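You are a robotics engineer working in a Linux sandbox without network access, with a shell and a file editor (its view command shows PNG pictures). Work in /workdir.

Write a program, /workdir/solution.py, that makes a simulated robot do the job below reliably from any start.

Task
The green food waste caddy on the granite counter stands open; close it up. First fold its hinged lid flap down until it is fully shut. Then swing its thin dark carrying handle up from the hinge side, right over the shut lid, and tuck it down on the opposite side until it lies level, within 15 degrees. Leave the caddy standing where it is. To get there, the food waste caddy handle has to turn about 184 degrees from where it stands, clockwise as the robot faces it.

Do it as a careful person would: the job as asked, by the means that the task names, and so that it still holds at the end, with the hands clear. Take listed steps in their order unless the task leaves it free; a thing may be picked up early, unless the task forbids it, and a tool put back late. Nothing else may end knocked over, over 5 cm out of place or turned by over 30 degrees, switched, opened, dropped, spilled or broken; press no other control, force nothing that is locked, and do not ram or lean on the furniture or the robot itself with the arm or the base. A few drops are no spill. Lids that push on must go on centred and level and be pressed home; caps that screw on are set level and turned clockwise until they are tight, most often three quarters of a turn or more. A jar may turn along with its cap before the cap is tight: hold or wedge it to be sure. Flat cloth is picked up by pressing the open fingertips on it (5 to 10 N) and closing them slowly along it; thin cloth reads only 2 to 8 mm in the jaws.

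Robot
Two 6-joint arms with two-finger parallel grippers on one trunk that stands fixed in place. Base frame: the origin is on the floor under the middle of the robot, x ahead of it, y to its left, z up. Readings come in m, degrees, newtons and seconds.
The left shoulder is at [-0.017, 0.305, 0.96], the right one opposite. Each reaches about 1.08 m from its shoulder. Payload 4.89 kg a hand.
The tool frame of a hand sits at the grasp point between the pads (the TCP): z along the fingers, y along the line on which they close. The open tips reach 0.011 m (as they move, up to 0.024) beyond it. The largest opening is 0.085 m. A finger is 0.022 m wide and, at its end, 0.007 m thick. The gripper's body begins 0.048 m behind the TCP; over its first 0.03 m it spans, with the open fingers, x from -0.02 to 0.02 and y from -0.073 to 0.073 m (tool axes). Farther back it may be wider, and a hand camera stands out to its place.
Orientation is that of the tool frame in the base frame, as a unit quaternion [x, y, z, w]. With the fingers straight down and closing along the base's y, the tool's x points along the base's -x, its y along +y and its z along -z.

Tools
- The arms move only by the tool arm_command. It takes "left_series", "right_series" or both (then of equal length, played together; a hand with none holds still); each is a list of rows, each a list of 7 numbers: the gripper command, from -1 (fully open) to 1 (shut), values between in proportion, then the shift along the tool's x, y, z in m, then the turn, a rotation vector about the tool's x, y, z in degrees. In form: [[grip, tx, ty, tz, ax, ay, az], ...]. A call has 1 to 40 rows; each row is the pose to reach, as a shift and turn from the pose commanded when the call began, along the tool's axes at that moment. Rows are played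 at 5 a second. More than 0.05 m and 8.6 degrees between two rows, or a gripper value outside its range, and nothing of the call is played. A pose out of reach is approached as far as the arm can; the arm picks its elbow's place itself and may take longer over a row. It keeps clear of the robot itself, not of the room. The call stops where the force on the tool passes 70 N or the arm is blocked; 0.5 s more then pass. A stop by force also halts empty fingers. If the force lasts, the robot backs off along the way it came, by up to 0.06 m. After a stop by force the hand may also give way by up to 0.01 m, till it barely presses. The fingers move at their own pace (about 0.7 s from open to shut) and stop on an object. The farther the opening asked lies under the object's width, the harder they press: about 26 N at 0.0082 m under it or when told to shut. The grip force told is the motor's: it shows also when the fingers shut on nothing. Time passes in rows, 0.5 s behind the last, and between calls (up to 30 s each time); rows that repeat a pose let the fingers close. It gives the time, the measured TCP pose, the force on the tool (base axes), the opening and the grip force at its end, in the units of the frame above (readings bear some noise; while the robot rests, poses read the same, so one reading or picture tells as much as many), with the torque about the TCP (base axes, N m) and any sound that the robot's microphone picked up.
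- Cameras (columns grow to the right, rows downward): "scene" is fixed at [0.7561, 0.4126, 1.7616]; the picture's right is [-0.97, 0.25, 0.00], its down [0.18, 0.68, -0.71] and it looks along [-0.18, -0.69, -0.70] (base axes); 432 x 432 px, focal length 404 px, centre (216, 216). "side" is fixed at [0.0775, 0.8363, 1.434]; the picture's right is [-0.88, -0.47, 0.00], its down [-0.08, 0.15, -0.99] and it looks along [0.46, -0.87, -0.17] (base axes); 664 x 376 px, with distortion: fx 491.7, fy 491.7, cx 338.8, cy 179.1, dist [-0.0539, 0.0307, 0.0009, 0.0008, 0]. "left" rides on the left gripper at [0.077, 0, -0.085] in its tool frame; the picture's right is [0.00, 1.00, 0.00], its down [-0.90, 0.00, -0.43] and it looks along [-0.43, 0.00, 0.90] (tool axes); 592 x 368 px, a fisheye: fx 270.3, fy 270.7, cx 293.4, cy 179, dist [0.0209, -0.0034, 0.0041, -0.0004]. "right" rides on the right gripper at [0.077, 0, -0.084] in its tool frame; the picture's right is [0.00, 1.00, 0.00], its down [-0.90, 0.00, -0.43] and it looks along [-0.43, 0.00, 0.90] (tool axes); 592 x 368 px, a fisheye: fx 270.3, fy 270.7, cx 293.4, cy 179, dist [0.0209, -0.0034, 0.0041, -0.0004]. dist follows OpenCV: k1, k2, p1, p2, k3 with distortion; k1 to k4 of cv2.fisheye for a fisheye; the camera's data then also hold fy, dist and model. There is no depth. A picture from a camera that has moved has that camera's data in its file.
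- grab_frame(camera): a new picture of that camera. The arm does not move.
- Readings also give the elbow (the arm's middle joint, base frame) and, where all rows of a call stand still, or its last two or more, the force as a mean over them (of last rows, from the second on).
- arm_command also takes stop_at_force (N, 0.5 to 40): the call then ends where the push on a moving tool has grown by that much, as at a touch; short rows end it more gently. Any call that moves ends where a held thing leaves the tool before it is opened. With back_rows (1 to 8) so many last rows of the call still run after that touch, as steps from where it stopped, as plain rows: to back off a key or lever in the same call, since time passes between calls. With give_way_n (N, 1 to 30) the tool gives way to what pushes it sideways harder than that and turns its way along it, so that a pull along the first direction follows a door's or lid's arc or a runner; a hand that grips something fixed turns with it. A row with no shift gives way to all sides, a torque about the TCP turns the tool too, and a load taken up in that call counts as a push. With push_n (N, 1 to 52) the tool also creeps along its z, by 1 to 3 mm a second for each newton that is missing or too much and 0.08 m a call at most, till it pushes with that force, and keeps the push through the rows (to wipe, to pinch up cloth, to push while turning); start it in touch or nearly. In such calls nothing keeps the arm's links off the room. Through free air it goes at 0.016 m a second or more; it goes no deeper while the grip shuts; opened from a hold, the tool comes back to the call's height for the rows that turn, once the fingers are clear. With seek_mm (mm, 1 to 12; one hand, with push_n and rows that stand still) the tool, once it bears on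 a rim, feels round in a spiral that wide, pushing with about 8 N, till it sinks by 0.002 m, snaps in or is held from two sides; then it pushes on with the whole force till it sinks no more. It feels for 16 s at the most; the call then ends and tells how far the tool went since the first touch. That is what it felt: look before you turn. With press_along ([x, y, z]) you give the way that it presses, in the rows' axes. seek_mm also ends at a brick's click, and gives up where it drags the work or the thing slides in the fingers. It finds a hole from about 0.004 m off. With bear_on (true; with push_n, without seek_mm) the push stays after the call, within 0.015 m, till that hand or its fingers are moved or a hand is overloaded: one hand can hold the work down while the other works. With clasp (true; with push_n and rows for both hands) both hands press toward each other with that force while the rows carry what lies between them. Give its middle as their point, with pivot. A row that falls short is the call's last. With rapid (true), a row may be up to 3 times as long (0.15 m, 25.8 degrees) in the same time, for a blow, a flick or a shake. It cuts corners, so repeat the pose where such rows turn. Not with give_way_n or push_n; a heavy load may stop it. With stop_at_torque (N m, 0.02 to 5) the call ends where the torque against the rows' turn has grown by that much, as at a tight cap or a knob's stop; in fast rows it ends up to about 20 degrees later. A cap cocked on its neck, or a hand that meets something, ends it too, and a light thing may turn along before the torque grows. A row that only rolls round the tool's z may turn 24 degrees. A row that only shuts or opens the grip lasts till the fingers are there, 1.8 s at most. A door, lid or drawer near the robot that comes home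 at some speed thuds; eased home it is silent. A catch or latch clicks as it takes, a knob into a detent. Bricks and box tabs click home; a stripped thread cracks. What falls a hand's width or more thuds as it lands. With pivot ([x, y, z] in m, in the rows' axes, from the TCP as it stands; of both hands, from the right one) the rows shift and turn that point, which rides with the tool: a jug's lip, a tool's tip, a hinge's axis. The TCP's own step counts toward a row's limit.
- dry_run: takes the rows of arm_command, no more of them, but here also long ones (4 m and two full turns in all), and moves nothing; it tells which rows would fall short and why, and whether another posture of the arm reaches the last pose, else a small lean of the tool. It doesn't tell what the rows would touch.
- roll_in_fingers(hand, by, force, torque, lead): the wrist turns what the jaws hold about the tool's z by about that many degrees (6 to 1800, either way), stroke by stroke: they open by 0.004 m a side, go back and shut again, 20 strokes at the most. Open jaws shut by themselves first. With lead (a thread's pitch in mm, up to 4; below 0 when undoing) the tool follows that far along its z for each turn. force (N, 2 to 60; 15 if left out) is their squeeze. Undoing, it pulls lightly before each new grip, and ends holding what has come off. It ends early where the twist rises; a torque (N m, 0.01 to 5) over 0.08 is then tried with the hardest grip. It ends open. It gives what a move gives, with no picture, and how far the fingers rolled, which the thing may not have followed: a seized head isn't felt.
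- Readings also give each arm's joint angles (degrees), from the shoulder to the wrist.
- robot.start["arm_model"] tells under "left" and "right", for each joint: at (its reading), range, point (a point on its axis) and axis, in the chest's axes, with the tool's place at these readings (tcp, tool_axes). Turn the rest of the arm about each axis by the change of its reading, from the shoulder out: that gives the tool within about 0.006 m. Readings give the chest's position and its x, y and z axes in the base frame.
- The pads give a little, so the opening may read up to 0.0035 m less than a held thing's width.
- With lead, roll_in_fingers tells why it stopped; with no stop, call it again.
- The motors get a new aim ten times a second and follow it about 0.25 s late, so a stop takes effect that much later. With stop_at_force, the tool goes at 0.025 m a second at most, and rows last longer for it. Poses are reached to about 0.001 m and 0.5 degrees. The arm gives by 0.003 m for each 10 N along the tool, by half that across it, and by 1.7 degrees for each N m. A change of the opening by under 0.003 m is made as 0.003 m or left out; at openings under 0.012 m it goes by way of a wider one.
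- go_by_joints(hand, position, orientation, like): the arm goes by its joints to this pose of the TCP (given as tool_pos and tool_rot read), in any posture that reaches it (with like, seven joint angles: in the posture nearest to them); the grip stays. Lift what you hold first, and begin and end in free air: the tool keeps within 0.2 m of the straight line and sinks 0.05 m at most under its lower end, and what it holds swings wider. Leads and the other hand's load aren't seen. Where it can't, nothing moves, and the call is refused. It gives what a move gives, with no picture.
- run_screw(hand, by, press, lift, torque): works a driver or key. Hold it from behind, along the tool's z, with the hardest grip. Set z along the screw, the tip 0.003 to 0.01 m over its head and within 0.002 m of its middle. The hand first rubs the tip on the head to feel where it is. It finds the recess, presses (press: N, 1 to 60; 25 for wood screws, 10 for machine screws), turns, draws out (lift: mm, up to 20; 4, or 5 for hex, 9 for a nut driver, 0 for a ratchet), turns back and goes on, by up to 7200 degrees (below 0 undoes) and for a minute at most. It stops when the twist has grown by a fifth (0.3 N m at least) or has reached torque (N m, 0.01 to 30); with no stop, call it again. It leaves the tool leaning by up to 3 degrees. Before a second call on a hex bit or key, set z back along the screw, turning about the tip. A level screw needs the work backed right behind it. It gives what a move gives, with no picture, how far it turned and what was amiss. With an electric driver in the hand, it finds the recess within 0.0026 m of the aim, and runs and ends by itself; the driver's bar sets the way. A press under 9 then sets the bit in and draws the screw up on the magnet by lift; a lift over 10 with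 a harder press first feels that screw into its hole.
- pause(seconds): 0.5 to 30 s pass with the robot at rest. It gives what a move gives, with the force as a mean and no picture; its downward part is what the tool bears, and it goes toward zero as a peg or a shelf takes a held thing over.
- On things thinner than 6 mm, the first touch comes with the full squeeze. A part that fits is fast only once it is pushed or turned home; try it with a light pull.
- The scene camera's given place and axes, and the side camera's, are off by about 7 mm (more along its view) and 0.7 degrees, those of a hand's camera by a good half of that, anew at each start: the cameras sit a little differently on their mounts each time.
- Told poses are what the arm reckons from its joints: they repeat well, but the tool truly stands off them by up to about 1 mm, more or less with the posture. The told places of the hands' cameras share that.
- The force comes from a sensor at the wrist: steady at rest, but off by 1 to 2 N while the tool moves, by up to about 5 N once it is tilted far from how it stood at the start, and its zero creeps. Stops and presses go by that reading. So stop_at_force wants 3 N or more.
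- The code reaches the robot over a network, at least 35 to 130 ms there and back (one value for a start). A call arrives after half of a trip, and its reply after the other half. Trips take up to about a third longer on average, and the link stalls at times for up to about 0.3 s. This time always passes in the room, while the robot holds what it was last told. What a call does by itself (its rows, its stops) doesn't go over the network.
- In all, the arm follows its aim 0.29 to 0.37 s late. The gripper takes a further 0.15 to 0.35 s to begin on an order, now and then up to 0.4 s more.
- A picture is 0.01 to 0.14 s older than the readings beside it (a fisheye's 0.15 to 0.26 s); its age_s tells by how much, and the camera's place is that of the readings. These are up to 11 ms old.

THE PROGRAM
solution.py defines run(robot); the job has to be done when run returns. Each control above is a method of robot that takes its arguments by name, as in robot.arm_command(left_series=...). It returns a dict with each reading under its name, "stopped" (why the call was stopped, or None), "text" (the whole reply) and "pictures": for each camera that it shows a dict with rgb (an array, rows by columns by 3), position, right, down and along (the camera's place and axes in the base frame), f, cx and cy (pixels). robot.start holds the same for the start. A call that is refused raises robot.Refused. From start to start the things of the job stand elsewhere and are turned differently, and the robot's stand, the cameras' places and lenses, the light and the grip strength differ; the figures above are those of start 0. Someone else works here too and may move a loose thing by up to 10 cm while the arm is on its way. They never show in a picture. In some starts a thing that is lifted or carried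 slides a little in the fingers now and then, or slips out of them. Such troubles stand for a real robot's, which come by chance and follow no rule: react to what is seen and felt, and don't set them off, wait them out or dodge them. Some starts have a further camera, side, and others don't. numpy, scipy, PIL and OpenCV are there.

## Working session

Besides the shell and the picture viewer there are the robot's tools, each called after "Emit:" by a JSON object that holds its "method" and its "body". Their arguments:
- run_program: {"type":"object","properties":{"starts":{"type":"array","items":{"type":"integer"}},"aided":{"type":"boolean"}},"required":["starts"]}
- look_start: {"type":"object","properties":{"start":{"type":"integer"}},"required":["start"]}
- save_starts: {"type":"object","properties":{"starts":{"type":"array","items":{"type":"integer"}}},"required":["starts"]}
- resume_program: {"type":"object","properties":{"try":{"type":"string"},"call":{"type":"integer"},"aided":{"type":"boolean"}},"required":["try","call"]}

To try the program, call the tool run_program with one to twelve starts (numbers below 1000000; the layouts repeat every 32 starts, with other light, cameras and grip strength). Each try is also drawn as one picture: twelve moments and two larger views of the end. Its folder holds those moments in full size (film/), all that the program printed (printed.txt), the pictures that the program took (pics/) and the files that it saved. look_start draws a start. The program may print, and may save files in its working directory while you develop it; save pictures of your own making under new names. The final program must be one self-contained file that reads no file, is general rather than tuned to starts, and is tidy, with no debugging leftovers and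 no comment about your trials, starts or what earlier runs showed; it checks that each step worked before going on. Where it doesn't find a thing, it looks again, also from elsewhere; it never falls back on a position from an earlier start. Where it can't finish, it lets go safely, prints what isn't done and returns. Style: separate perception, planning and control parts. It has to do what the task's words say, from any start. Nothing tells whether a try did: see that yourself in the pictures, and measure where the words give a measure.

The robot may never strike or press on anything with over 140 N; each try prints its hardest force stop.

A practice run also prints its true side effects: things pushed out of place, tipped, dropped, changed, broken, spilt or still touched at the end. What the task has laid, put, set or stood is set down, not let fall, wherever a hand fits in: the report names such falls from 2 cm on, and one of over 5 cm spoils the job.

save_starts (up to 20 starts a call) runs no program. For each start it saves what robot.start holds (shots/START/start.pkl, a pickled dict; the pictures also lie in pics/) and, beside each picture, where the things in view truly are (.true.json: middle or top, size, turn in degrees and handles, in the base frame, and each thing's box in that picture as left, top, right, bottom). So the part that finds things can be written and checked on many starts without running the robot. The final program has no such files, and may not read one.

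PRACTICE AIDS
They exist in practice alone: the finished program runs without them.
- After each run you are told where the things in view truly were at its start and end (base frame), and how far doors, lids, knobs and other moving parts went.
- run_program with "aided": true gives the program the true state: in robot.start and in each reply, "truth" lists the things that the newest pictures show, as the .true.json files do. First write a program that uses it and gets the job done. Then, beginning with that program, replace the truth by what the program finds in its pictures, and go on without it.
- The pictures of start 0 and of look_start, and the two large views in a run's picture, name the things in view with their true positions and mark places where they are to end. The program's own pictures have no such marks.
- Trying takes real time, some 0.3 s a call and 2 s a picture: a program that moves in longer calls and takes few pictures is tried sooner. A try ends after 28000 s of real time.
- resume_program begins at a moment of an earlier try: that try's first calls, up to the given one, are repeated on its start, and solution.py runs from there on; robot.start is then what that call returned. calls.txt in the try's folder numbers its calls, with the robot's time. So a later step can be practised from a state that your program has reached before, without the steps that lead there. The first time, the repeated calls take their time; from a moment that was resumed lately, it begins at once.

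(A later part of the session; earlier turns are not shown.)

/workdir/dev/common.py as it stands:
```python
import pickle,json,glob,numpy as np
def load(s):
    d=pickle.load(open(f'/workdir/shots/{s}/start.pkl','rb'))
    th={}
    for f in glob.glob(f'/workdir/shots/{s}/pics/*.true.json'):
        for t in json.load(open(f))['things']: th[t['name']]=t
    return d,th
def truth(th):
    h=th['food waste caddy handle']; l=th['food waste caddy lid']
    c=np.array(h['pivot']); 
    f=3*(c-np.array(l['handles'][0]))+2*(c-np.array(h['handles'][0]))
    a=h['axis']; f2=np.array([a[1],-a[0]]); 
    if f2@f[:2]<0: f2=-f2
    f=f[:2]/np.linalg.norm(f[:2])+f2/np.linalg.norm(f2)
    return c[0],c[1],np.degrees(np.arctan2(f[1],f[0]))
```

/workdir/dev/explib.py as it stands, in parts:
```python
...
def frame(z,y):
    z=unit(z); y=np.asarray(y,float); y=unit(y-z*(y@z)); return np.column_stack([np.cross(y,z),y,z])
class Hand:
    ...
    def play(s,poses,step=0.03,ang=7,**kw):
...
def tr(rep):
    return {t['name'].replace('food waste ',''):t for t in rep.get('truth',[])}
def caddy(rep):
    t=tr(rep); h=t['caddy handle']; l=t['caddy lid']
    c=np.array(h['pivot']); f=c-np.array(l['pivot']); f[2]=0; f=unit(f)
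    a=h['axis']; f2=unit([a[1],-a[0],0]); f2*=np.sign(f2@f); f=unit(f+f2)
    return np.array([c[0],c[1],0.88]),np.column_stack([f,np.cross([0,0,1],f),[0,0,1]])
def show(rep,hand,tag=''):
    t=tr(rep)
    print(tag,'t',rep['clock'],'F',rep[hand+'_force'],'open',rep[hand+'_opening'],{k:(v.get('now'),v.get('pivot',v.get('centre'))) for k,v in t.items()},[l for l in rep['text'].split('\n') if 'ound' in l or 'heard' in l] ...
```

View /tmp/m.png

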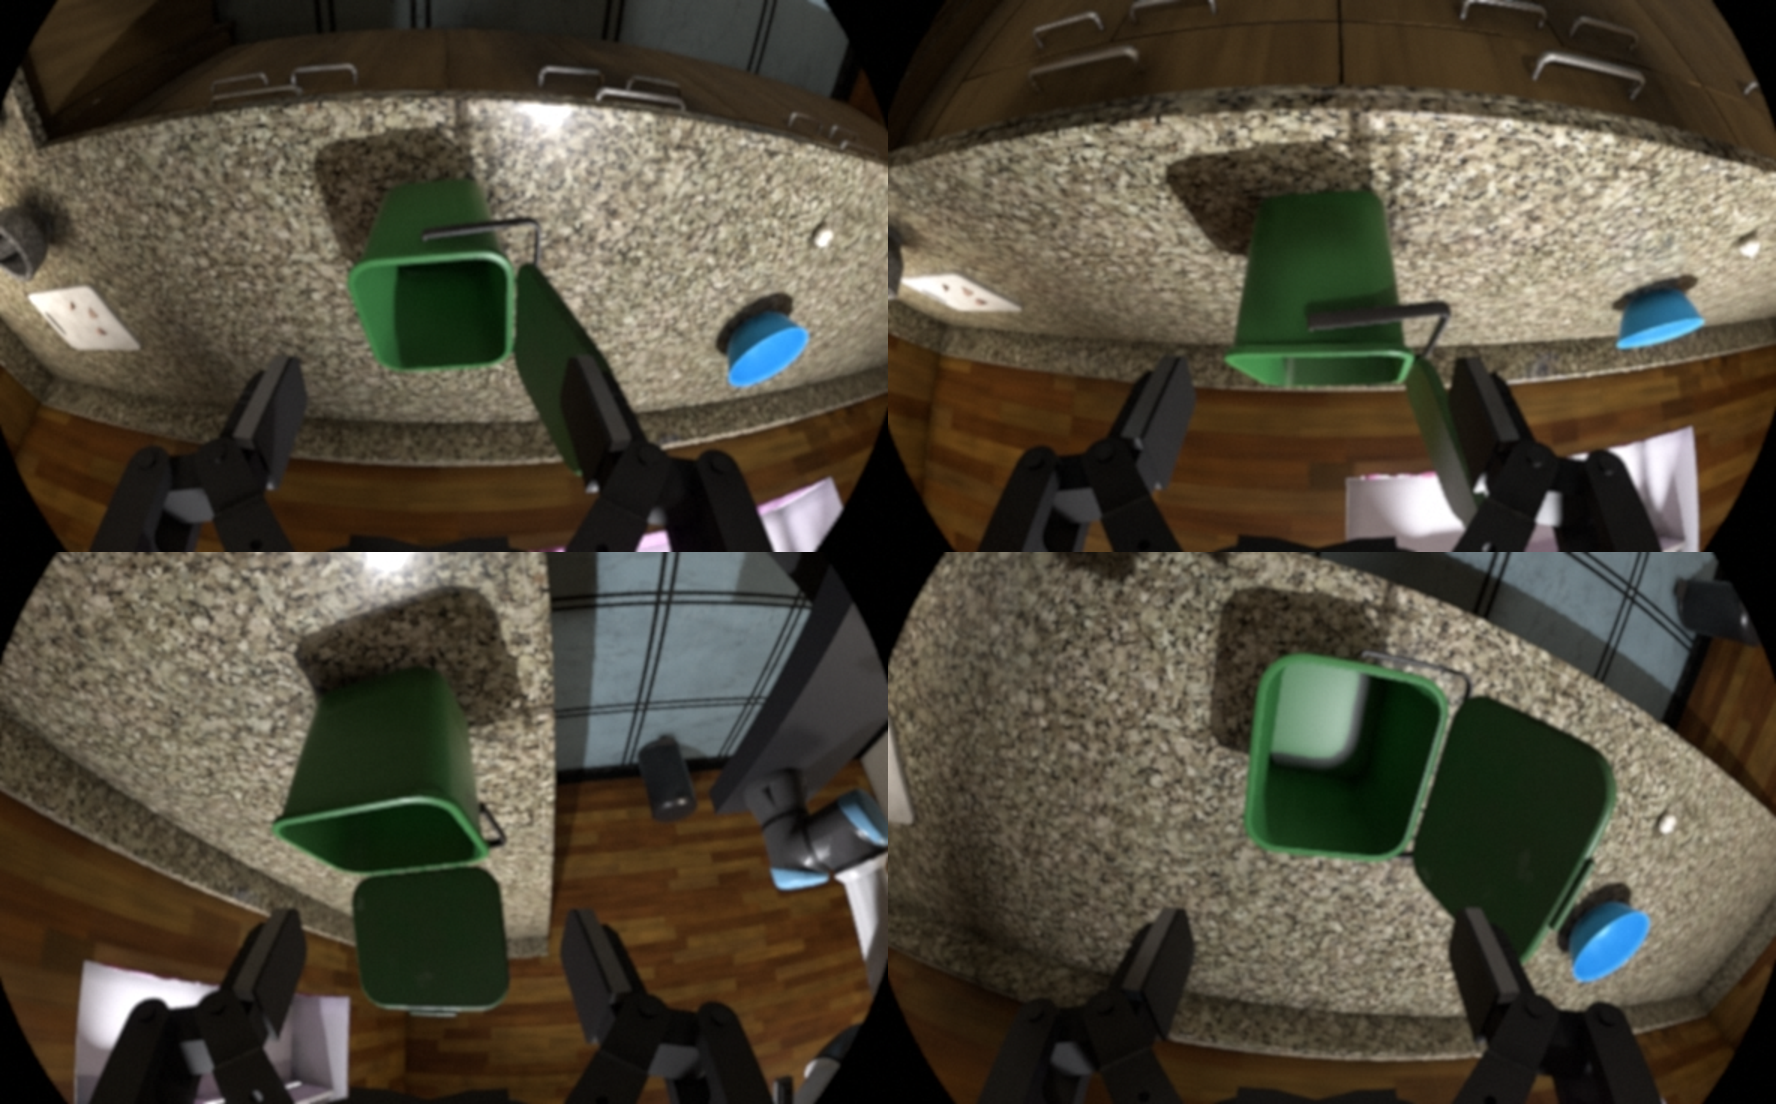

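```bash
cd /workdir/dev; cat > kin.py <<'E'
import numpy as np
UP=np.array([0,0,1.])
def unit(v):
    v=np.asarray(v,float); return v/np.maximum(np.linalg.norm(v,axis=-1,keepdims=True),1e-12)
class Kin:
    def __init__(s,start,side):
        m=start['arm_model'][side]; pt=np.array(m['point']); ax=np.array(m['axis'])
        s.base=np.array(start['chest position'])+pt[0]
        s.mirror=ax[0][2]; n=ax[1]
        flat=lambda v:np.linalg.norm(v-n*(v@n))
        s.upper=flat(pt[3]-pt[1]); s.fore=flat(pt[4]-pt[3]); s.off=(pt[5]-pt[0])@n
        z=np.array(m['tool_axes'][2]); d=np.array(m['tcp'])-pt[5]
        s.hand=d@z; s.wrist=np.linalg.norm(d-z*s.hand)
        s.range=np.array(m['range'])[[0,1,3,4,5,6]]
    def ik(s,p,R):
        z=R[...,2]; w=p-s.hand*z-s.base
        D=np.hypot(w[...,0],w[...,1]); psi=np.arctan2(w[...,1],w[...,0])-np.arcsin(np.clip(s.off/D,-1,1))
        u=np.stack([np.cos(psi),np.sin(psi),0*psi],-1); n=np.cross(UP,u)
        e=unit(np.cross(z,n)); w1=w-s.wrist*e
        r=(w1*u).sum(-1); h=w1[...,2]; L=np.hypot(r,h)
        el=np.arccos(np.clip((L*L-s.upper**2-s.fore**2)/(2*s.upper*s.fore),-1,1))
        lean=np.arctan2(r,h)-np.arctan2(s.fore*np.sin(el),s.upper+s.fore*np.cos(el))
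        pitch=np.arctan2(e[...,2],(e*u).sum(-1))
        roll=np.arctan2((e*R[...,1]).sum(-1),-(e*R[...,0]).sum(-1))
        q=np.degrees(np.stack([s.mirror*psi,lean,el,lean+el+pitch,np.pi/2-s.mirror*np.arcsin((z*n).sum(-1)),s.mirror*roll],-1))
        return q,s.upper+s.fore-L
E
cat > cam.py <<'E'
import numpy as np
def project(c,P):
    d=np.asarray(P)-np.array(c['position']); x=d@np.array(c['right']); y=d@np.array(c['down']); z=d@np.array(c['along'])
    k=c.get('dist')
    if c.get('model')=='fisheye':
        r=np.hypot(x,y)+1e-12; t=np.arctan2(r,z); t2=t*t
        s=t*(1+t2*(k[0]+t2*(k[1]+t2*(k[2]+t2*k[3]))))/r; a,b=x*s,y*s
    else:
        a,b=x/z,y/z
        if k is not None:
            r2=a*a+b*b; s=1+r2*(k[0]+r2*(k[1]+r2*k[4]))
            a,b=a*s+2*k[2]*a*b+k[3]*(r2+2*a*a), b*s+k[2]*(r2+2*b*b)+2*k[3]*a*b
    return np.stack([c['cx']+c['f']*a,c['cy']+c.get('fy',c['f'])*b],-1)
E
python3 - <<'E'
from common import *; from kin import *
from scipy.spatial.transform import Rotation as Rot
for s in [0,7,26]:
    d,th=load(s)
    for h in ['left','right']:
        k=Kin(d,h); print(k.ik(np.array(d[h+'_tool_pos']),Rot.from_quat(d[h+'_tool_rot']).as_matrix())[0].round(1),d[h+'_joint angles'])
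print(vars(k))
print(k.ik(np.array([0.5507, -0.0115, 1.2298]),Rot.from_quat([0.0, 0.989, 0.0, 0.147]).as_matrix()),[31.0, 11.8, 0.0, 69.4, 95.8, 98.6, 29.9])
E
cat > overlay.py <<'E'
from common import *; from cam import *
import cv2
def rr(a,b,r,n=6):
    P=[]
    for i,(sx,sy) in enumerate([(1,1),(-1,1),(-1,-1),(1,-1)]):
        t=np.radians(90*i+np.linspace(0,90,n)); P.append(np.c_[sx*(a-r)+r*np.cos(t),sy*(b-r)+r*np.sin(t)])
    P=np.vstack(P); P=np.vstack([P,P[:1]])
    return np.vstack([np.linspace(P[i],P[i+1],6) for i in range(len(P)-1)])
def lines(lid=108,han=-94):
    z=lambda P,h:np.c_[P,np.full(len(P),h)]
    L=[z(rr(.076,.0865,.028),.15),z(rr(.060,.070,.022),0.0)]
    a=np.radians(lid)
    for t in(0,0.008):
        P=rr(.076,.0865,.028); u=P[:,0]+.076
        L.append(np.c_[-.076+u*np.cos(a)-t*np.sin(a),P[:,1],.152+u*np.sin(a)+t*np.cos(a)])
    a=np.radians(han)
    U=np.vstack([np.linspace([0,.089],[.101,.089],10),np.linspace([.101,.089],[.101,-.089],10),np.linspace([.101,-.089],[0,-.089],10)])
    L.append(np.c_[U[:,0]*np.sin(a),U[:,1],.128+U[:,0]*np.cos(a)])
    return L
def draw(pic,pose,L,S=5,pad=8):
    x,y,yaw=pose; c,s=np.cos(np.radians(yaw)),np.sin(np.radians(yaw)); A=np.array([[c,-s,0],[s,c,0],[0,0,1]])
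    uv=[project(pic,l@A.T+[x,y,.88]) for l in L]; al=np.vstack(uv)
    lo=np.maximum(al.min(0)-pad,0).astype(int); hi=(al.max(0)+pad).astype(int)
    im=(255*(pic['rgb'][lo[1]:hi[1],lo[0]:hi[0]]/255.)**0.65).astype('uint8')
    S=800/max(im.shape); im=cv2.resize(im,None,fx=S,fy=S,interpolation=cv2.INTER_CUBIC)
    for u in uv: cv2.polylines(im,[np.round(((u-lo+0.5)*S-0.5)*16).astype(np.int32)],False,(255,0,0),1,cv2.LINE_AA,4)
    return im
if __name__=='__main__':
    from PIL import Image
    d,th=load(5); P=pickle.load(open('../runs/003_start5/pics.pkl','rb'))
    W=Image.new('RGB',(1600,1600))
    for i,(p,_) in enumerate(P): W.paste(Image.fromarray(draw(p,truth(th),lines())),(800*(i%2),800*(i//2)))
    W.save('/tmp/m.png')
E
python3 overlay.py
```

```text
[33.7  6.8 50.8 57.6 90.1 33.7] [33.7, 6.8, 0.0, 50.8, 57.6, 90.0, 33.7]
[ -2.1 -19.8  82.7  62.9  90.   -2.2] [-2.1, -19.9, 0.0, 82.7, 62.9, 90.0, -2.2]
[ -3.3 -20.7  83.2  62.6  90.   -3.3] [-3.2, -20.7, 0.0, 83.2, 62.5, 90.0, -3.2]
[31.4 -0.1 67.  66.9 90.  31.4] [31.4, -0.2, 0.0, 67.1, 67.0, 90.0, 31.4]
[-63.2 -16.6  80.7  64.2  90.2 -63.2] [-63.2, -16.6, 0.0, 80.7, 64.1, 90.2, -63.2]
[25.3 -6.  68.5 62.4 90.  25.3] [25.3, -6.0, 0.0, 68.4, 62.4, 90.0, 25.3]
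{'base': array([ 0.0599, -0.42  ,  0.96  ]), 'mirror': np.float64(1.0), 'upper': np.float64(0.4250186428640465), 'fore': np.float64(0.3920202014615399), 'off': np.float64(0.13406228000000003), 'hand': np.float64(0.24203355), 'wrist': np.float64(0.10000524968478985), 'range': array([[-170.,  170.],
       [ -95.,  112.],
       [   2.,  164.],
       [ -66.,  273.],
       [-170.,  170.],
       [-175.,  175.]])}
(array([30.95638156, 11.74004844, 69.45366345, 95.8047243 , 98.60410436,
       29.85128659]), np.float64(0.14527005570086082)) [31.0, 11.8, 0.0, 69.4, 95.8, 98.6, 29.9]
```

View /tmp/m.png

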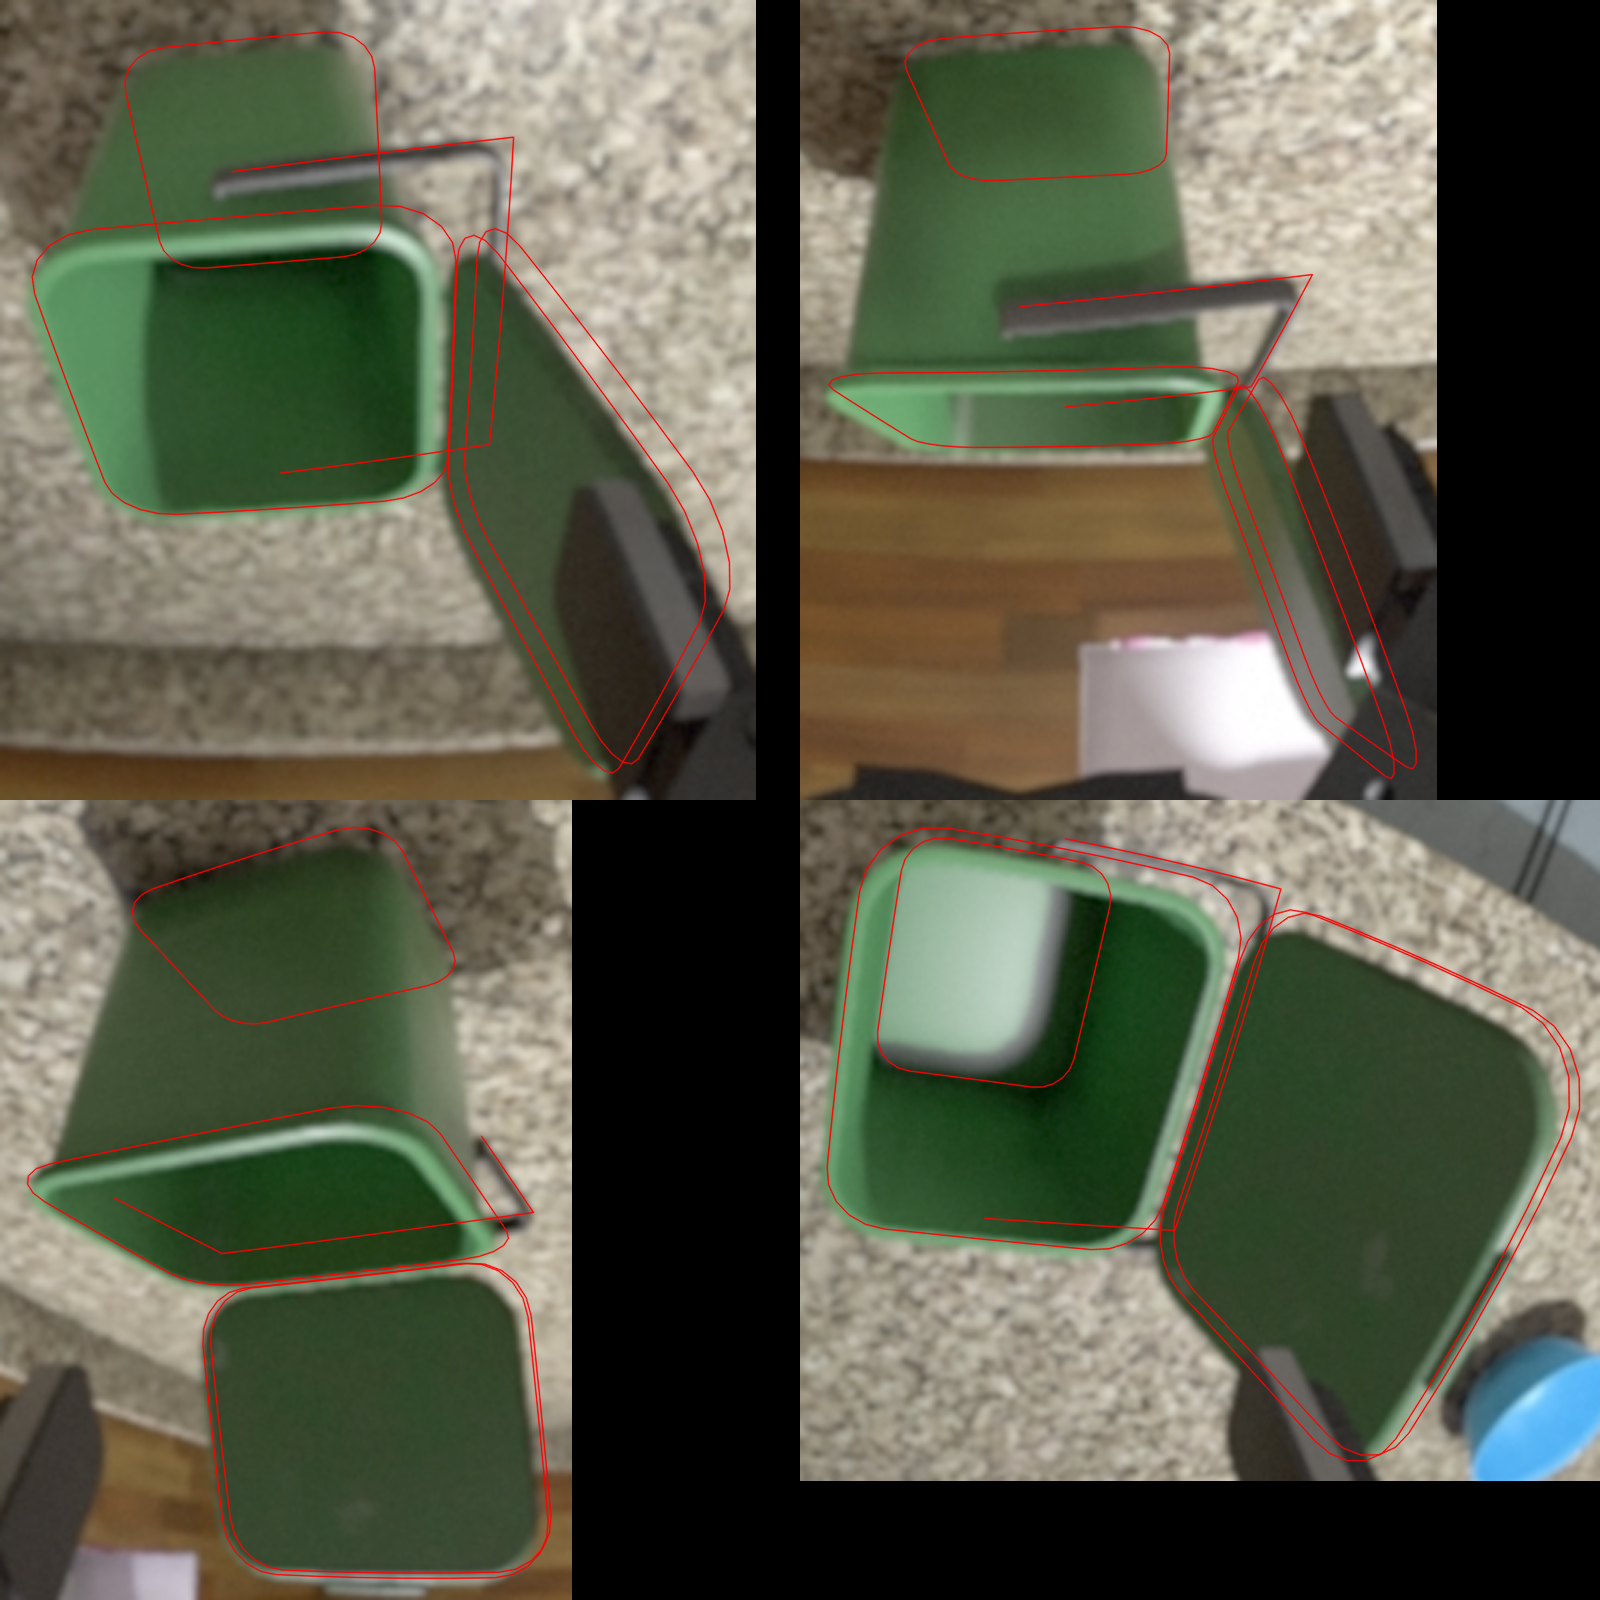

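```bash
cd /workdir; cat dev/explib.py > solution.py; cat >> solution.py <<'E'

def run(robot):
    C,A=caddy(robot.start)
    W=lambda p:C+A@np.array(p,float)
    n='left'
    h=Hand(robot,n)
    R=frame([0,0,-1],A[:,0]*np.sign(A[1,0]))
    hinge=np.array([-0.076,0,0.152])
    def lp(a,rad=0.12,off=0.022):
        a=np.radians(a); return W(hinge+rad*np.array([np.cos(a),0,np.sin(a)])+off*np.array([-np.sin(a),0,np.cos(a)]))
    p=lp(108,0.14,0.035)
    h.play([(p+[0,0,0.13],R,1),(p,R,1)]); show(h.last,n,'pre')
    for a in [108,104,100,92,85,78,70,60,50,40,30,20,10]:
        r=h.play([(lp(a,0.135,0.02 if a>30 else 0.03),R,1)],step=0.006); 
        show(r,n,a)
    r=h.play([(W([0.05,0,0.16]),R,1)],step=0.005,stop_at_force=10); show(r,n,'press'); print(r['text'],r['left_tool_pos'])
    r=h.play([(h.p+[0,0,0.06],R,1)]); show(r,n,'up')
    robot.grab_frame(camera='left'); robot.grab_frame(camera='scene')
    # lift the bar with a tilted shut hand
    piv=np.array([0,0,0.128])
    def hp(a,rad,off):
        a=np.radians(a); return W(piv+rad*np.array([np.sin(a),0,np.cos(a)])+off*np.array([np.cos(a),0,-np.sin(a)]))
    sg=np.sign(A[1,0])
    def Rt(t):
        t=np.radians(t); return frame(A@np.array([-np.sin(t),0,-np.cos(t)]),sg*A@np.array([np.cos(t),0,-np.sin(t)]))
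    g=1-2*0.03/0.085
    p=hp(-94,0.101,0)
    R=Rt(-50)
    h.play([(p+[0,0,0.12]-0.04*R[:,2],R,g),(p-0.04*R[:,2],R,g)])
    robot.grab_frame(camera='left')
    r=h.play([(p+0.003*R[:,2],R,g)],step=0.008); show(r,n,'fork')
    robot.grab_frame(camera='left'); robot.grab_frame(camera='side')
    for a in range(-84,100,12):
        R=Rt(a*50/94); r=h.play([(hp(a,0.101,0)+0.003*R[:,2],R,g)],step=0.007); show(r,n,a)
        if a%36==0: robot.grab_frame(camera='left')
    h.play([(h.p-0.05*R[:,2],R,g)],step=0.01); show(h.last,n,'end')
E
```

```text
(no output)
```

Emit:
{"method": "run_program", "body": {"starts": [7], "aided": true}}

```text
start 7: the program ran to its end; ended at 56 s after 45 calls; force stops 1, the hardest at 80 N; side effects: none; picture: runs/004_start7/film.png
truly, at the start (base frame, m): food waste caddy lid middle [0.656, 0.3, 1.103], turned to 108.0 degrees (shut 0.0, open 108.0); food waste caddy handle middle [0.648, 0.272, 1.003], turned to -94.0 degrees (shut -94.0, open 94.0); food waste caddy middle [0.628, 0.2, 0.955], turned -16.0 degrees
truly, at the end (base frame, m): food waste caddy lid middle [0.623, 0.182, 1.036], turned to -0.0 degrees (shut 0.0, open 108.0); food waste caddy handle middle [0.643, 0.256, 1.003], turned to -94.0 degrees (shut -94.0, open 94.0); food waste caddy middle [0.624, 0.183, 0.955], turned -15.0 degrees; utensil drawer middle [0.762, 0.179, 0.73], slid to 0.0 (shut 0.0, open 0.38)
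truly, parts that move: food waste caddy lid turns from 0 (shut) to 108 (open) degrees: 108 at the start, -0 to 108 on the way, -0 at the end; food waste caddy handle turns from -94 (shut) to 94 (open) degrees: -94 at the start, -94 to -94 on the way, -94 at the end; utensil drawer slides from 0 (shut) to 380 (open) mm: 0 at the start, 0 to 0 on the way, 0 at the end
 1.032]), 'caddy handle': (-94.0, [0.624, 0.186, 1.008]), 'caddy': (None, [0.624, 0.186, 0.955]), 'utensil drawer': (0.0, [0.762, 0.179, 0.73]), 'garlic husk': (None, [0.665, 0.537, 0.901]), 'garlic bulb': (None, [0.675, 0.533, 0.903])} []
36 t 46.6 F [-1.3, 0.4, -0.9] open 0.03 {'caddy lid': (-0.0, [0.645, 0.259, 1.032]), 'caddy handle': (-94.0, [0.624, 0.186, 1.008]), 'caddy': (None, [0.624, 0.186, 0.955]), 'utensil drawer': (0.0, [0.762, 0.179, 0.73]), 'garlic husk': (None, [0.665, 0.537, 0.901]), 'garlic bulb': (None, [0.675, 0.533, 0.903])} []
48 t 48.0 F [-2.0, 0.4, -1.3] open 0.03 {'caddy lid': (-0.0, [0.645, 0.259, 1.032]), 'caddy handle': (-94.0, [0.624, 0.186, 1.008]), 'caddy': (None, [0.624, 0.186, 0.955]), 'utensil drawer': (0.0, [0.762, 0.179, 0.73]), 'garlic husk': (None, [0.665, 0.537, 0.901])} []
60 t 49.3 F [-3.7, -2.3, 3.2] open 0.0316 {'caddy lid': (-0.0, [0.645, 0.26, 1.032]), 'caddy handle': (-94.0, [0.625, 0.187, 1.008]), 'caddy': (None, [0.625, 0.187, 0.955]), 'utensil drawer': (0.0, [0.762, 0.179, 0.73]), 'garlic husk': (None, [0.685, 0.529, 0.901])} []
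short [-0.00042723 -0.00069688  0.01314368]
72 t 51.4 F [-5.4, 1.9, 28.5] open 0.0336 {'caddy lid': (-0.0, [0.644, 0.256, 1.035]), 'caddy handle': (-94.0, [0.624, 0.184, 1.01]), 'caddy': (None, [0.625, 0.185, 0.957]), 'utensil drawer': (0.0, [0.762, 0.179, 0.73]), 'garlic husk': (None, [0.67, 0.523, 0.901])} []
short [-9.45668648e-05 -2.01506219e-03  2.84757288e-02]
84 t 53.5 F [-9.6, 2.2, 65.0] open 0.0377 {'caddy lid': (-0.0, [0.644, 0.253, 1.038]), 'caddy handle': (-94.0, [0.624, 0.181, 1.011]), 'caddy': (None, [0.624, 0.183, 0.958]), 'utensil drawer': (0.0, [0.762, 0.179, 0.73]), 'garlic husk': (None, [0.67, 0.523, 0.901])} []
STOP stopped in row 3 (left hand): the force on the tool passed its limit at 80 N (the readings are from after the stop); the commanded pose is now the measured one
96 t 54.4 F [-6.2, 1.4, 8.3] open 0.0316 {'caddy lid': (-0.0, [0.643, 0.252, 1.039]), 'caddy handle': (-94.0, [0.623, 0.18, 1.011]), 'caddy': (None, [0.624, 0.183, 0.958]), 'utensil drawer': (0.0, [0.762, 0.179, 0.73]), 'garlic husk': (None, [0.67, 0.523, 0.901])} []
STOP stopped in row 3 (left hand): the held thing left the tool; the commanded pose is now the measured one
end t 55.8 F [-3.8, 0.4, -2.2] open 0.0276 {'caddy lid': (-0.0, [0.643, 0.257, 1.032]), 'caddy handle': (-94.0, [0.624, 0.183, 1.008]), 'caddy': (None, [0.624, 0.183, 0.955]), 'utensil drawer': (0.0, [0.762, 0.179, 0.73])} []
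```

```bash
cd /workdir/runs/004_start7; sed -E "s/, 'caddy': .*\}//; s/caddy //g" printed.txt | grep -v -E "^(right|chest|left_(j|e|t))" | cut -c1-220; ls pics | grep png
```

```text
short [0.00046193 0.00077154 0.00686768]
pre t 4.0 F [2.0, 3.5, 15.7] open 0.0 {'lid': (108.0, [0.649, 0.274, 1.031]), 'handle': (-94.0, [0.628, 0.2, 1.008]) []
short [0.00088786 0.00187917 0.01108771]
108 t 5.3 F [3.4, 6.9, 25.4] open 0.0 {'lid': (103.1, [0.648, 0.273, 1.032]), 'handle': (-94.0, [0.628, 0.2, 1.008]) []
short [0.00066084 0.00182128 0.00934851]
104 t 6.4 F [2.0, 4.8, 22.0] open 0.0 {'lid': (99.8, [0.648, 0.273, 1.032]), 'handle': (-94.0, [0.628, 0.199, 1.008]) []
short [0.00040322 0.00040737 0.00802392]
100 t 7.6 F [1.5, 3.1, 18.7] open 0.0 {'lid': (96.0, [0.648, 0.273, 1.032]), 'handle': (-94.0, [0.628, 0.199, 1.008]) []
92 t 9.1 F [-0.1, 0.4, -0.1] open 0.0 {'lid': (2.6, [0.648, 0.27, 1.032]), 'handle': (-94.0, [0.627, 0.197, 1.008]) []
85 t 10.4 F [-0.1, 0.3, 0.3] open 0.0 {'lid': (2.6, [0.648, 0.27, 1.032]), 'handle': (-94.0, [0.627, 0.197, 1.008]) []
78 t 11.8 F [0.4, 0.6, -0.1] open 0.0 {'lid': (2.6, [0.648, 0.27, 1.032]), 'handle': (-94.0, [0.627, 0.197, 1.008]) []
70 t 13.3 F [-0.1, 0.3, -0.6] open 0.0 {'lid': (2.6, [0.648, 0.27, 1.032]), 'handle': (-94.0, [0.627, 0.197, 1.008]) []
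60 t 14.9 F [-0.1, 0.5, 0.1] open 0.0 {'lid': (2.6, [0.648, 0.27, 1.032]), 'handle': (-94.0, [0.627, 0.197, 1.008]) []
50 t 16.4 F [-0.3, 0.5, 0.0] open 0.0 {'lid': (2.6, [0.648, 0.27, 1.032]), 'handle': (-94.0, [0.627, 0.197, 1.008]) []
40 t 18.0 F [0.2, -0.1, -0.2] open 0.0 {'lid': (2.6, [0.648, 0.27, 1.032]), 'handle': (-94.0, [0.627, 0.197, 1.008]) []
30 t 19.3 F [-0.1, 0.2, 0.0] open 0.0 {'lid': (2.6, [0.648, 0.27, 1.032]), 'handle': (-94.0, [0.627, 0.197, 1.008]) []
20 t 21.0 F [0.1, 0.5, 0.0] open 0.0 {'lid': (2.6, [0.648, 0.27, 1.032]), 'handle': (-94.0, [0.627, 0.197, 1.008]) []
10 t 22.8 F [0.0, 0.2, 0.2] open 0.0 {'lid': (2.6, [0.648, 0.27, 1.032]), 'handle': (-94.0, [0.627, 0.197, 1.008]) []
STOP stopped in row 8 (left hand): the force on the tool changed by as much as was asked; the commanded pose now lies on the row's line, as far along as the tool got
press t 24.9 F [0.6, 0.2, 1.8] open 0.0 {'lid': (-0.0, [0.648, 0.27, 1.032]), 'handle': (-94.0, [0.627, 0.197, 1.008]) ['heard: click']
clock: 24.9
left_force: [0.6, 0.2, 1.8]
left_moment: [-0.07, 0.06, 0.01]
left_opening: 0.0
left_grasp_force: 31.6
left joints allow a turn about the tool's z of: [170.0, -170.0]
heard: click
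stopped in row 8 (left hand): the force on the tool changed by as much as was asked; the commanded pose now lies on the row's line, as far along as the tool got [0.6138, 0.15, 1.0646]
up t 26.3 F [0.2, -0.1, -0.4] open 0.0 {'lid': (-0.0, [0.648, 0.27, 1.032]), 'handle': (-94.0, [0.627, 0.197, 1.008]) []
fork t 31.5 F [2.4, 0.5, 0.2] open 0.03 {'lid': (-0.0, [0.648, 0.27, 1.032]), 'handle': (-94.0, [0.627, 0.197, 1.008]) []
-84 t 33.0 F [1.9, 0.9, -0.2] open 0.03 {'lid': (-0.0, [0.647, 0.266, 1.034]), 'handle': (-94.0, [0.627, 0.194, 1.009]) []
-72 t 34.3 F [2.3, 0.8, -0.5] open 0.03 {'lid': (-0.0, [0.646, 0.261, 1.032]), 'handle': (-94.0, [0.625, 0.188, 1.008]) []
-60 t 35.7 F [1.8, 0.2, -0.3] open 0.03 {'lid': (-0.0, [0.645, 0.259, 1.032]), 'handle': (-94.0, [0.624, 0.186, 1.008]) []
-48 t 37.1 F [1.1, 0.4, -0.1] open 0.03 {'lid': (-0.0, [0.645, 0.259, 1.032]), 'handle': (-94.0, [0.624, 0.186, 1.008]) []
-36 t 38.4 F [1.4, 0.4, -0.2] open 0.03 {'lid': (-0.0, [0.645, 0.259, 1.032]), 'handle': (-94.0, [0.624, 0.186, 1.008]) []
-24 t 39.8 F [1.3, 0.7, -0.1] open 0.03 {'lid': (-0.0, [0.645, 0.259, 1.032]), 'handle': (-94.0, [0.624, 0.186, 1.008]) []
-12 t 41.1 F [0.3, 0.5, 0.0] open 0.03 {'lid': (-0.0, [0.645, 0.259, 1.032]), 'handle': (-94.0, [0.624, 0.186, 1.008]) []
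0 t 42.5 F [0.1, 0.4, 0.2] open 0.03 {'lid': (-0.0, [0.645, 0.259, 1.032]), 'handle': (-94.0, [0.624, 0.186, 1.008]) []
12 t 43.9 F [-0.4, 0.2, -0.2] open 0.03 {'lid': (-0.0, [0.645, 0.259, 1.032]), 'handle': (-94.0, [0.624, 0.186, 1.008]) []
24 t 45.2 F [-0.9, 0.4, -0.3] open 0.03 {'lid': (-0.0, [0.645, 0.259, 1.032]), 'handle': (-94.0, [0.624, 0.186, 1.008]) []
36 t 46.6 F [-1.3, 0.4, -0.9] open 0.03 {'lid': (-0.0, [0.645, 0.259, 1.032]), 'handle': (-94.0, [0.624, 0.186, 1.008]) []
48 t 48.0 F [-2.0, 0.4, -1.3] open 0.03 {'lid': (-0.0, [0.645, 0.259, 1.032]), 'handle': (-94.0, [0.624, 0.186, 1.008]) []
60 t 49.3 F [-3.7, -2.3, 3.2] open 0.0316 {'lid': (-0.0, [0.645, 0.26, 1.032]), 'handle': (-94.0, [0.625, 0.187, 1.008]) []
short [-0.00042723 -0.00069688  0.01314368]
72 t 51.4 F [-5.4, 1.9, 28.5] open 0.0336 {'lid': (-0.0, [0.644, 0.256, 1.035]), 'handle': (-94.0, [0.624, 0.184, 1.01]) []
short [-9.45668648e-05 -2.01506219e-03  2.84757288e-02]
84 t 53.5 F [-9.6, 2.2, 65.0] open 0.0377 {'lid': (-0.0, [0.644, 0.253, 1.038]), 'handle': (-94.0, [0.624, 0.181, 1.011]) []
STOP stopped in row 3 (left hand): the force on the tool passed its limit at 80 N (the readings are from after the stop); the commanded pose is now the measured one
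96 t 54.4 F [-6.2, 1.4, 8.3] open 0.0316 {'lid': (-0.0, [0.643, 0.252, 1.039]), 'handle': (-94.0, [0.623, 0.18, 1.011]) []
STOP stopped in row 3 (left hand): the held thing left the tool; the commanded pose is now the measured one
end t 55.8 F [-3.8, 0.4, -2.2] open 0.0276 {'lid': (-0.0, [0.643, 0.257, 1.032]), 'handle': (-94.0, [0.624, 0.183, 1.008]) []
000_left.png
000_right.png
000_scene.png
000_side.png
021_left.png
022_scene.png
024_left.png
027_left.png
028_side.png
031_left.png
036_left.png
041_left.png
045_left.png
050_left.png
```

View /workdir/runs/004_start7/film.png

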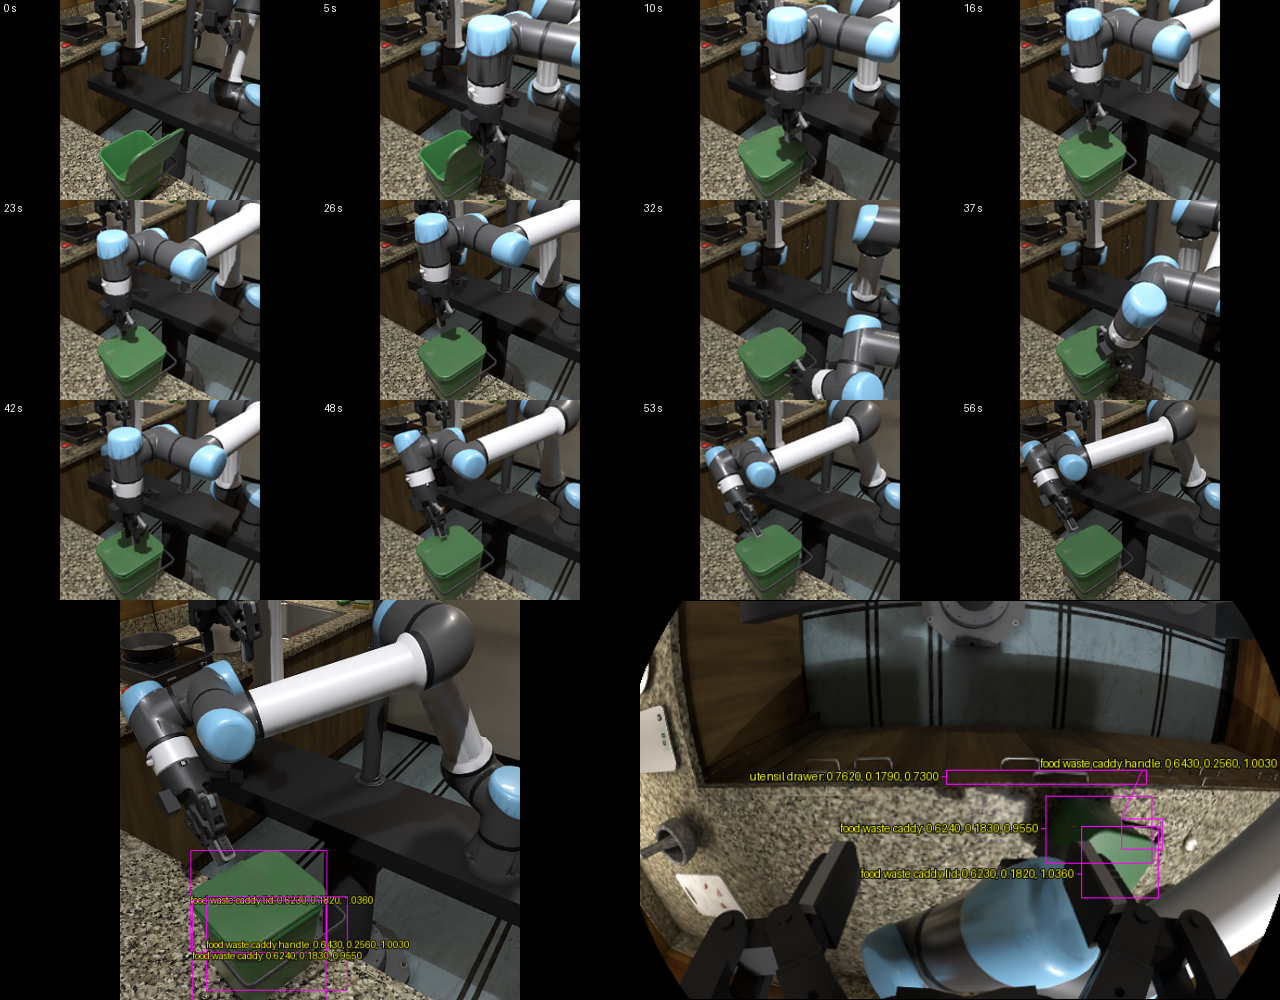

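```bash
cd /workdir; sed -n 15,24p runs/004_start7/calls.txt; cat > dev/show.py <<'E'
def show(rep,hand,tag=''):
    t=tr(rep); l=t.get('caddy lid',{}); h=t.get('caddy handle',{})
    print(tag,'t',rep['clock'],'F',rep[hand+'_force'],'open',rep[hand+'_opening'],'lid',l.get('now'),'han',h.get('now'),h.get('pivot'),[l for l in rep['text'].split('\n') if 'heard' in l])
E
cat dev/explib.py dev/show.py > solution.py; cat >> solution.py <<'E'

def run(robot):
    C,A=caddy(robot.start)
    W=lambda p:C+A@np.array(p,float)
    n='left'
    h=Hand(robot,n); h.g=1
    piv=np.array([0,0,0.128]); side=-np.sign(A[0,1])
    z=A@unit([0,-side,-0.7])
    def pose(a,back=0):
        a=np.radians(a); E=W(piv+0.098*np.array([np.sin(a),0,np.cos(a)])+[0,side*0.087,0])
        R=frame(z,sg*A@np.array([np.cos(a),0,-np.sin(a)]))
        return E-z*(0.023-0.017+back),R,1-2*0.034/0.085
    sg=1
    if pose(0)[1][2,0]>0: sg=-1
    p,R,g=pose(-94,0.05)
    h.play([(p+[0,0,0.12],R,g),(p,R,g)])
    robot.grab_frame(camera='left')
    show(h.play([pose(-94)],step=0.008),n,'in')
    robot.grab_frame(camera='left'); robot.grab_frame(camera='side')
    for a in [-80,-60,-40]: show(h.play([pose(b) for b in np.linspace(a-14,a,5)],step=0.007),n,a)
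    for a in [-50,-40]: show(h.play([pose(a)],step=0.007),n,a)
    for a in range(-30,100,10):
        show(h.play([pose(a)],step=0.007),n,a)
        if a%60==0: robot.grab_frame(camera='left'); robot.grab_frame(camera='side')
    show(h.play([pose(90,0.05)],step=0.01),n,'end')
E
```

```text
15 24.9 s arm_command
16 26.3 s arm_command
17 26.3 s grab_frame
18 26.4 s grab_frame
19 29.5 s arm_command
20 29.6 s grab_frame
21 31.5 s arm_command
22 31.6 s grab_frame
23 31.6 s grab_frame
24 33.0 s arm_command
```

Emit:
{"method": "resume_program", "body": {"try": "runs/004_start7", "call": 17, "aided": true}}

```text
start 7: the program ran to its end; ended at 62 s after 28 calls; force stops 0; side effects: none; picture: runs/005_start7/film.png
truly, at the start (base frame, m): food waste caddy lid middle [0.656, 0.3, 1.103], turned to 108.0 degrees (shut 0.0, open 108.0); food waste caddy handle middle [0.648, 0.272, 1.003], turned to -94.0 degrees (shut -94.0, open 94.0); food waste caddy middle [0.628, 0.2, 0.955], turned -16.0 degrees
truly, at the end (base frame, m): food waste caddy lid middle [0.628, 0.196, 1.036], turned to -0.0 degrees (shut 0.0, open 108.0); food waste caddy handle middle [0.608, 0.124, 1.003], turned to 94.0 degrees (shut -94.0, open 94.0); food waste caddy middle [0.628, 0.197, 0.955], turned -16.0 degrees; utensil drawer middle [0.762, 0.179, 0.73], slid to 0.0 (shut 0.0, open 0.38)
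truly, parts that move: food waste caddy lid turns from 0 (shut) to 108 (open) degrees: 108 at the start, -0 to 108 on the way, -0 at the end; food waste caddy handle turns from -94 (shut) to 94 (open) degrees: -94 at the start, -94 to 94 on the way, 94 at the end; utensil drawer slides from 0 (shut) to 380 (open) mm: 0 at the start, 0 to 0 on the way, 0 at the end
in t 33.5 F [-1.0, 0.2, 2.2] open 0.034 lid -0.0 han -94.0 [0.627, 0.197, 1.008] []
-80 t 35.3 F [-0.4, -0.5, -1.0] open 0.034 lid -0.0 han -86.8 [0.627, 0.197, 1.008] []
-60 t 37.2 F [-0.4, -0.3, -1.0] open 0.034 lid -0.0 han -67.3 [0.627, 0.197, 1.008] []
-40 t 39.2 F [-0.2, -0.6, -0.6] open 0.034 lid -0.0 han -47.3 [0.628, 0.197, 1.008] []
-50 t 40.5 F [-0.3, -1.4, -0.4] open 0.034 lid -0.0 han -57.3 [0.628, 0.197, 1.008] []
-40 t 41.9 F [-0.4, -0.5, -1.4] open 0.034 lid -0.0 han -47.6 [0.628, 0.197, 1.008] []
-30 t 43.2 F [-0.6, -0.9, -1.2] open 0.034 lid -0.0 han -37.3 [0.628, 0.197, 1.008] []
-20 t 44.5 F [-0.4, -0.4, -0.9] open 0.034 lid -0.0 han -27.3 [0.628, 0.197, 1.008] []
-10 t 45.9 F [-0.6, -0.7, -0.7] open 0.034 lid -0.0 han -16.9 [0.628, 0.197, 1.008] []
0 t 47.2 F [-0.1, -1.0, -0.7] open 0.034 lid -0.0 han -6.9 [0.628, 0.197, 1.008] []
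10 t 48.7 F [0.0, -0.5, -0.6] open 0.034 lid -0.0 han 3.8 [0.628, 0.197, 1.008] []
20 t 50.0 F [-0.3, -0.5, -0.9] open 0.034 lid -0.0 han 14.4 [0.628, 0.197, 1.008] []
30 t 51.6 F [-0.2, -0.5, -0.5] open 0.034 lid -0.0 han 36.1 [0.628, 0.197, 1.008] []
40 t 52.9 F [-0.4, -0.5, -0.4] open 0.034 lid -0.0 han 46.6 [0.628, 0.197, 1.008] []
50 t 54.2 F [-0.5, -0.6, -0.7] open 0.034 lid -0.0 han 56.8 [0.628, 0.197, 1.008] []
60 t 55.6 F [-0.6, -0.6, -0.6] open 0.034 lid -0.0 han 66.9 [0.628, 0.197, 1.008] []
70 t 57.3 F [-0.3, -0.7, -0.5] open 0.034 lid -0.0 han 77.1 [0.628, 0.197, 1.008] []
80 t 58.6 F [-1.1, -0.5, -0.6] open 0.034 lid -0.0 han 87.4 [0.628, 0.197, 1.008] []
90 t 60.0 F [-0.4, -0.6, -0.6] open 0.034 lid -0.0 han 94.0 [0.628, 0.197, 1.008] []
end t 61.9 F [-0.2, -1.0, -1.1] open 0.034 lid -0.0 han 94.0 [0.628, 0.197, 1.008] []
```

```bash
cd /workdir/runs/005_start7; ls pics/*.png; python3 - <<'E'
from PIL import Image
import glob,numpy as np
fs=sorted(glob.glob('pics/*.png')); 
g=lambda im:Image.fromarray((255*(np.array(im.convert('RGB'))/255)**0.6).astype('uint8'))
L=[f for f in fs if 'left' in f and '000_' not in f]; S=[f for f in fs if 'side' in f and '000_' not in f]
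W=Image.new('RGB',(592*3,368+592))
for i,f in enumerate([L[-4],L[-3],L[-1]]): W.paste(g(Image.open(f)),(592*i,0))
for i,f in enumerate(S[-3:]): W.paste(g(Image.open(f).crop((130,106,400,376)).resize((592,592),Image.BICUBIC)),(592*i,368))
W.save('/tmp/m.png')
E
```

```text
pics/022_left.png
pics/025_left.png
pics/027_left.png
pics/028_side.png
pics/040_left.png
pics/041_side.png
pics/050_left.png
pics/051_side.png
```

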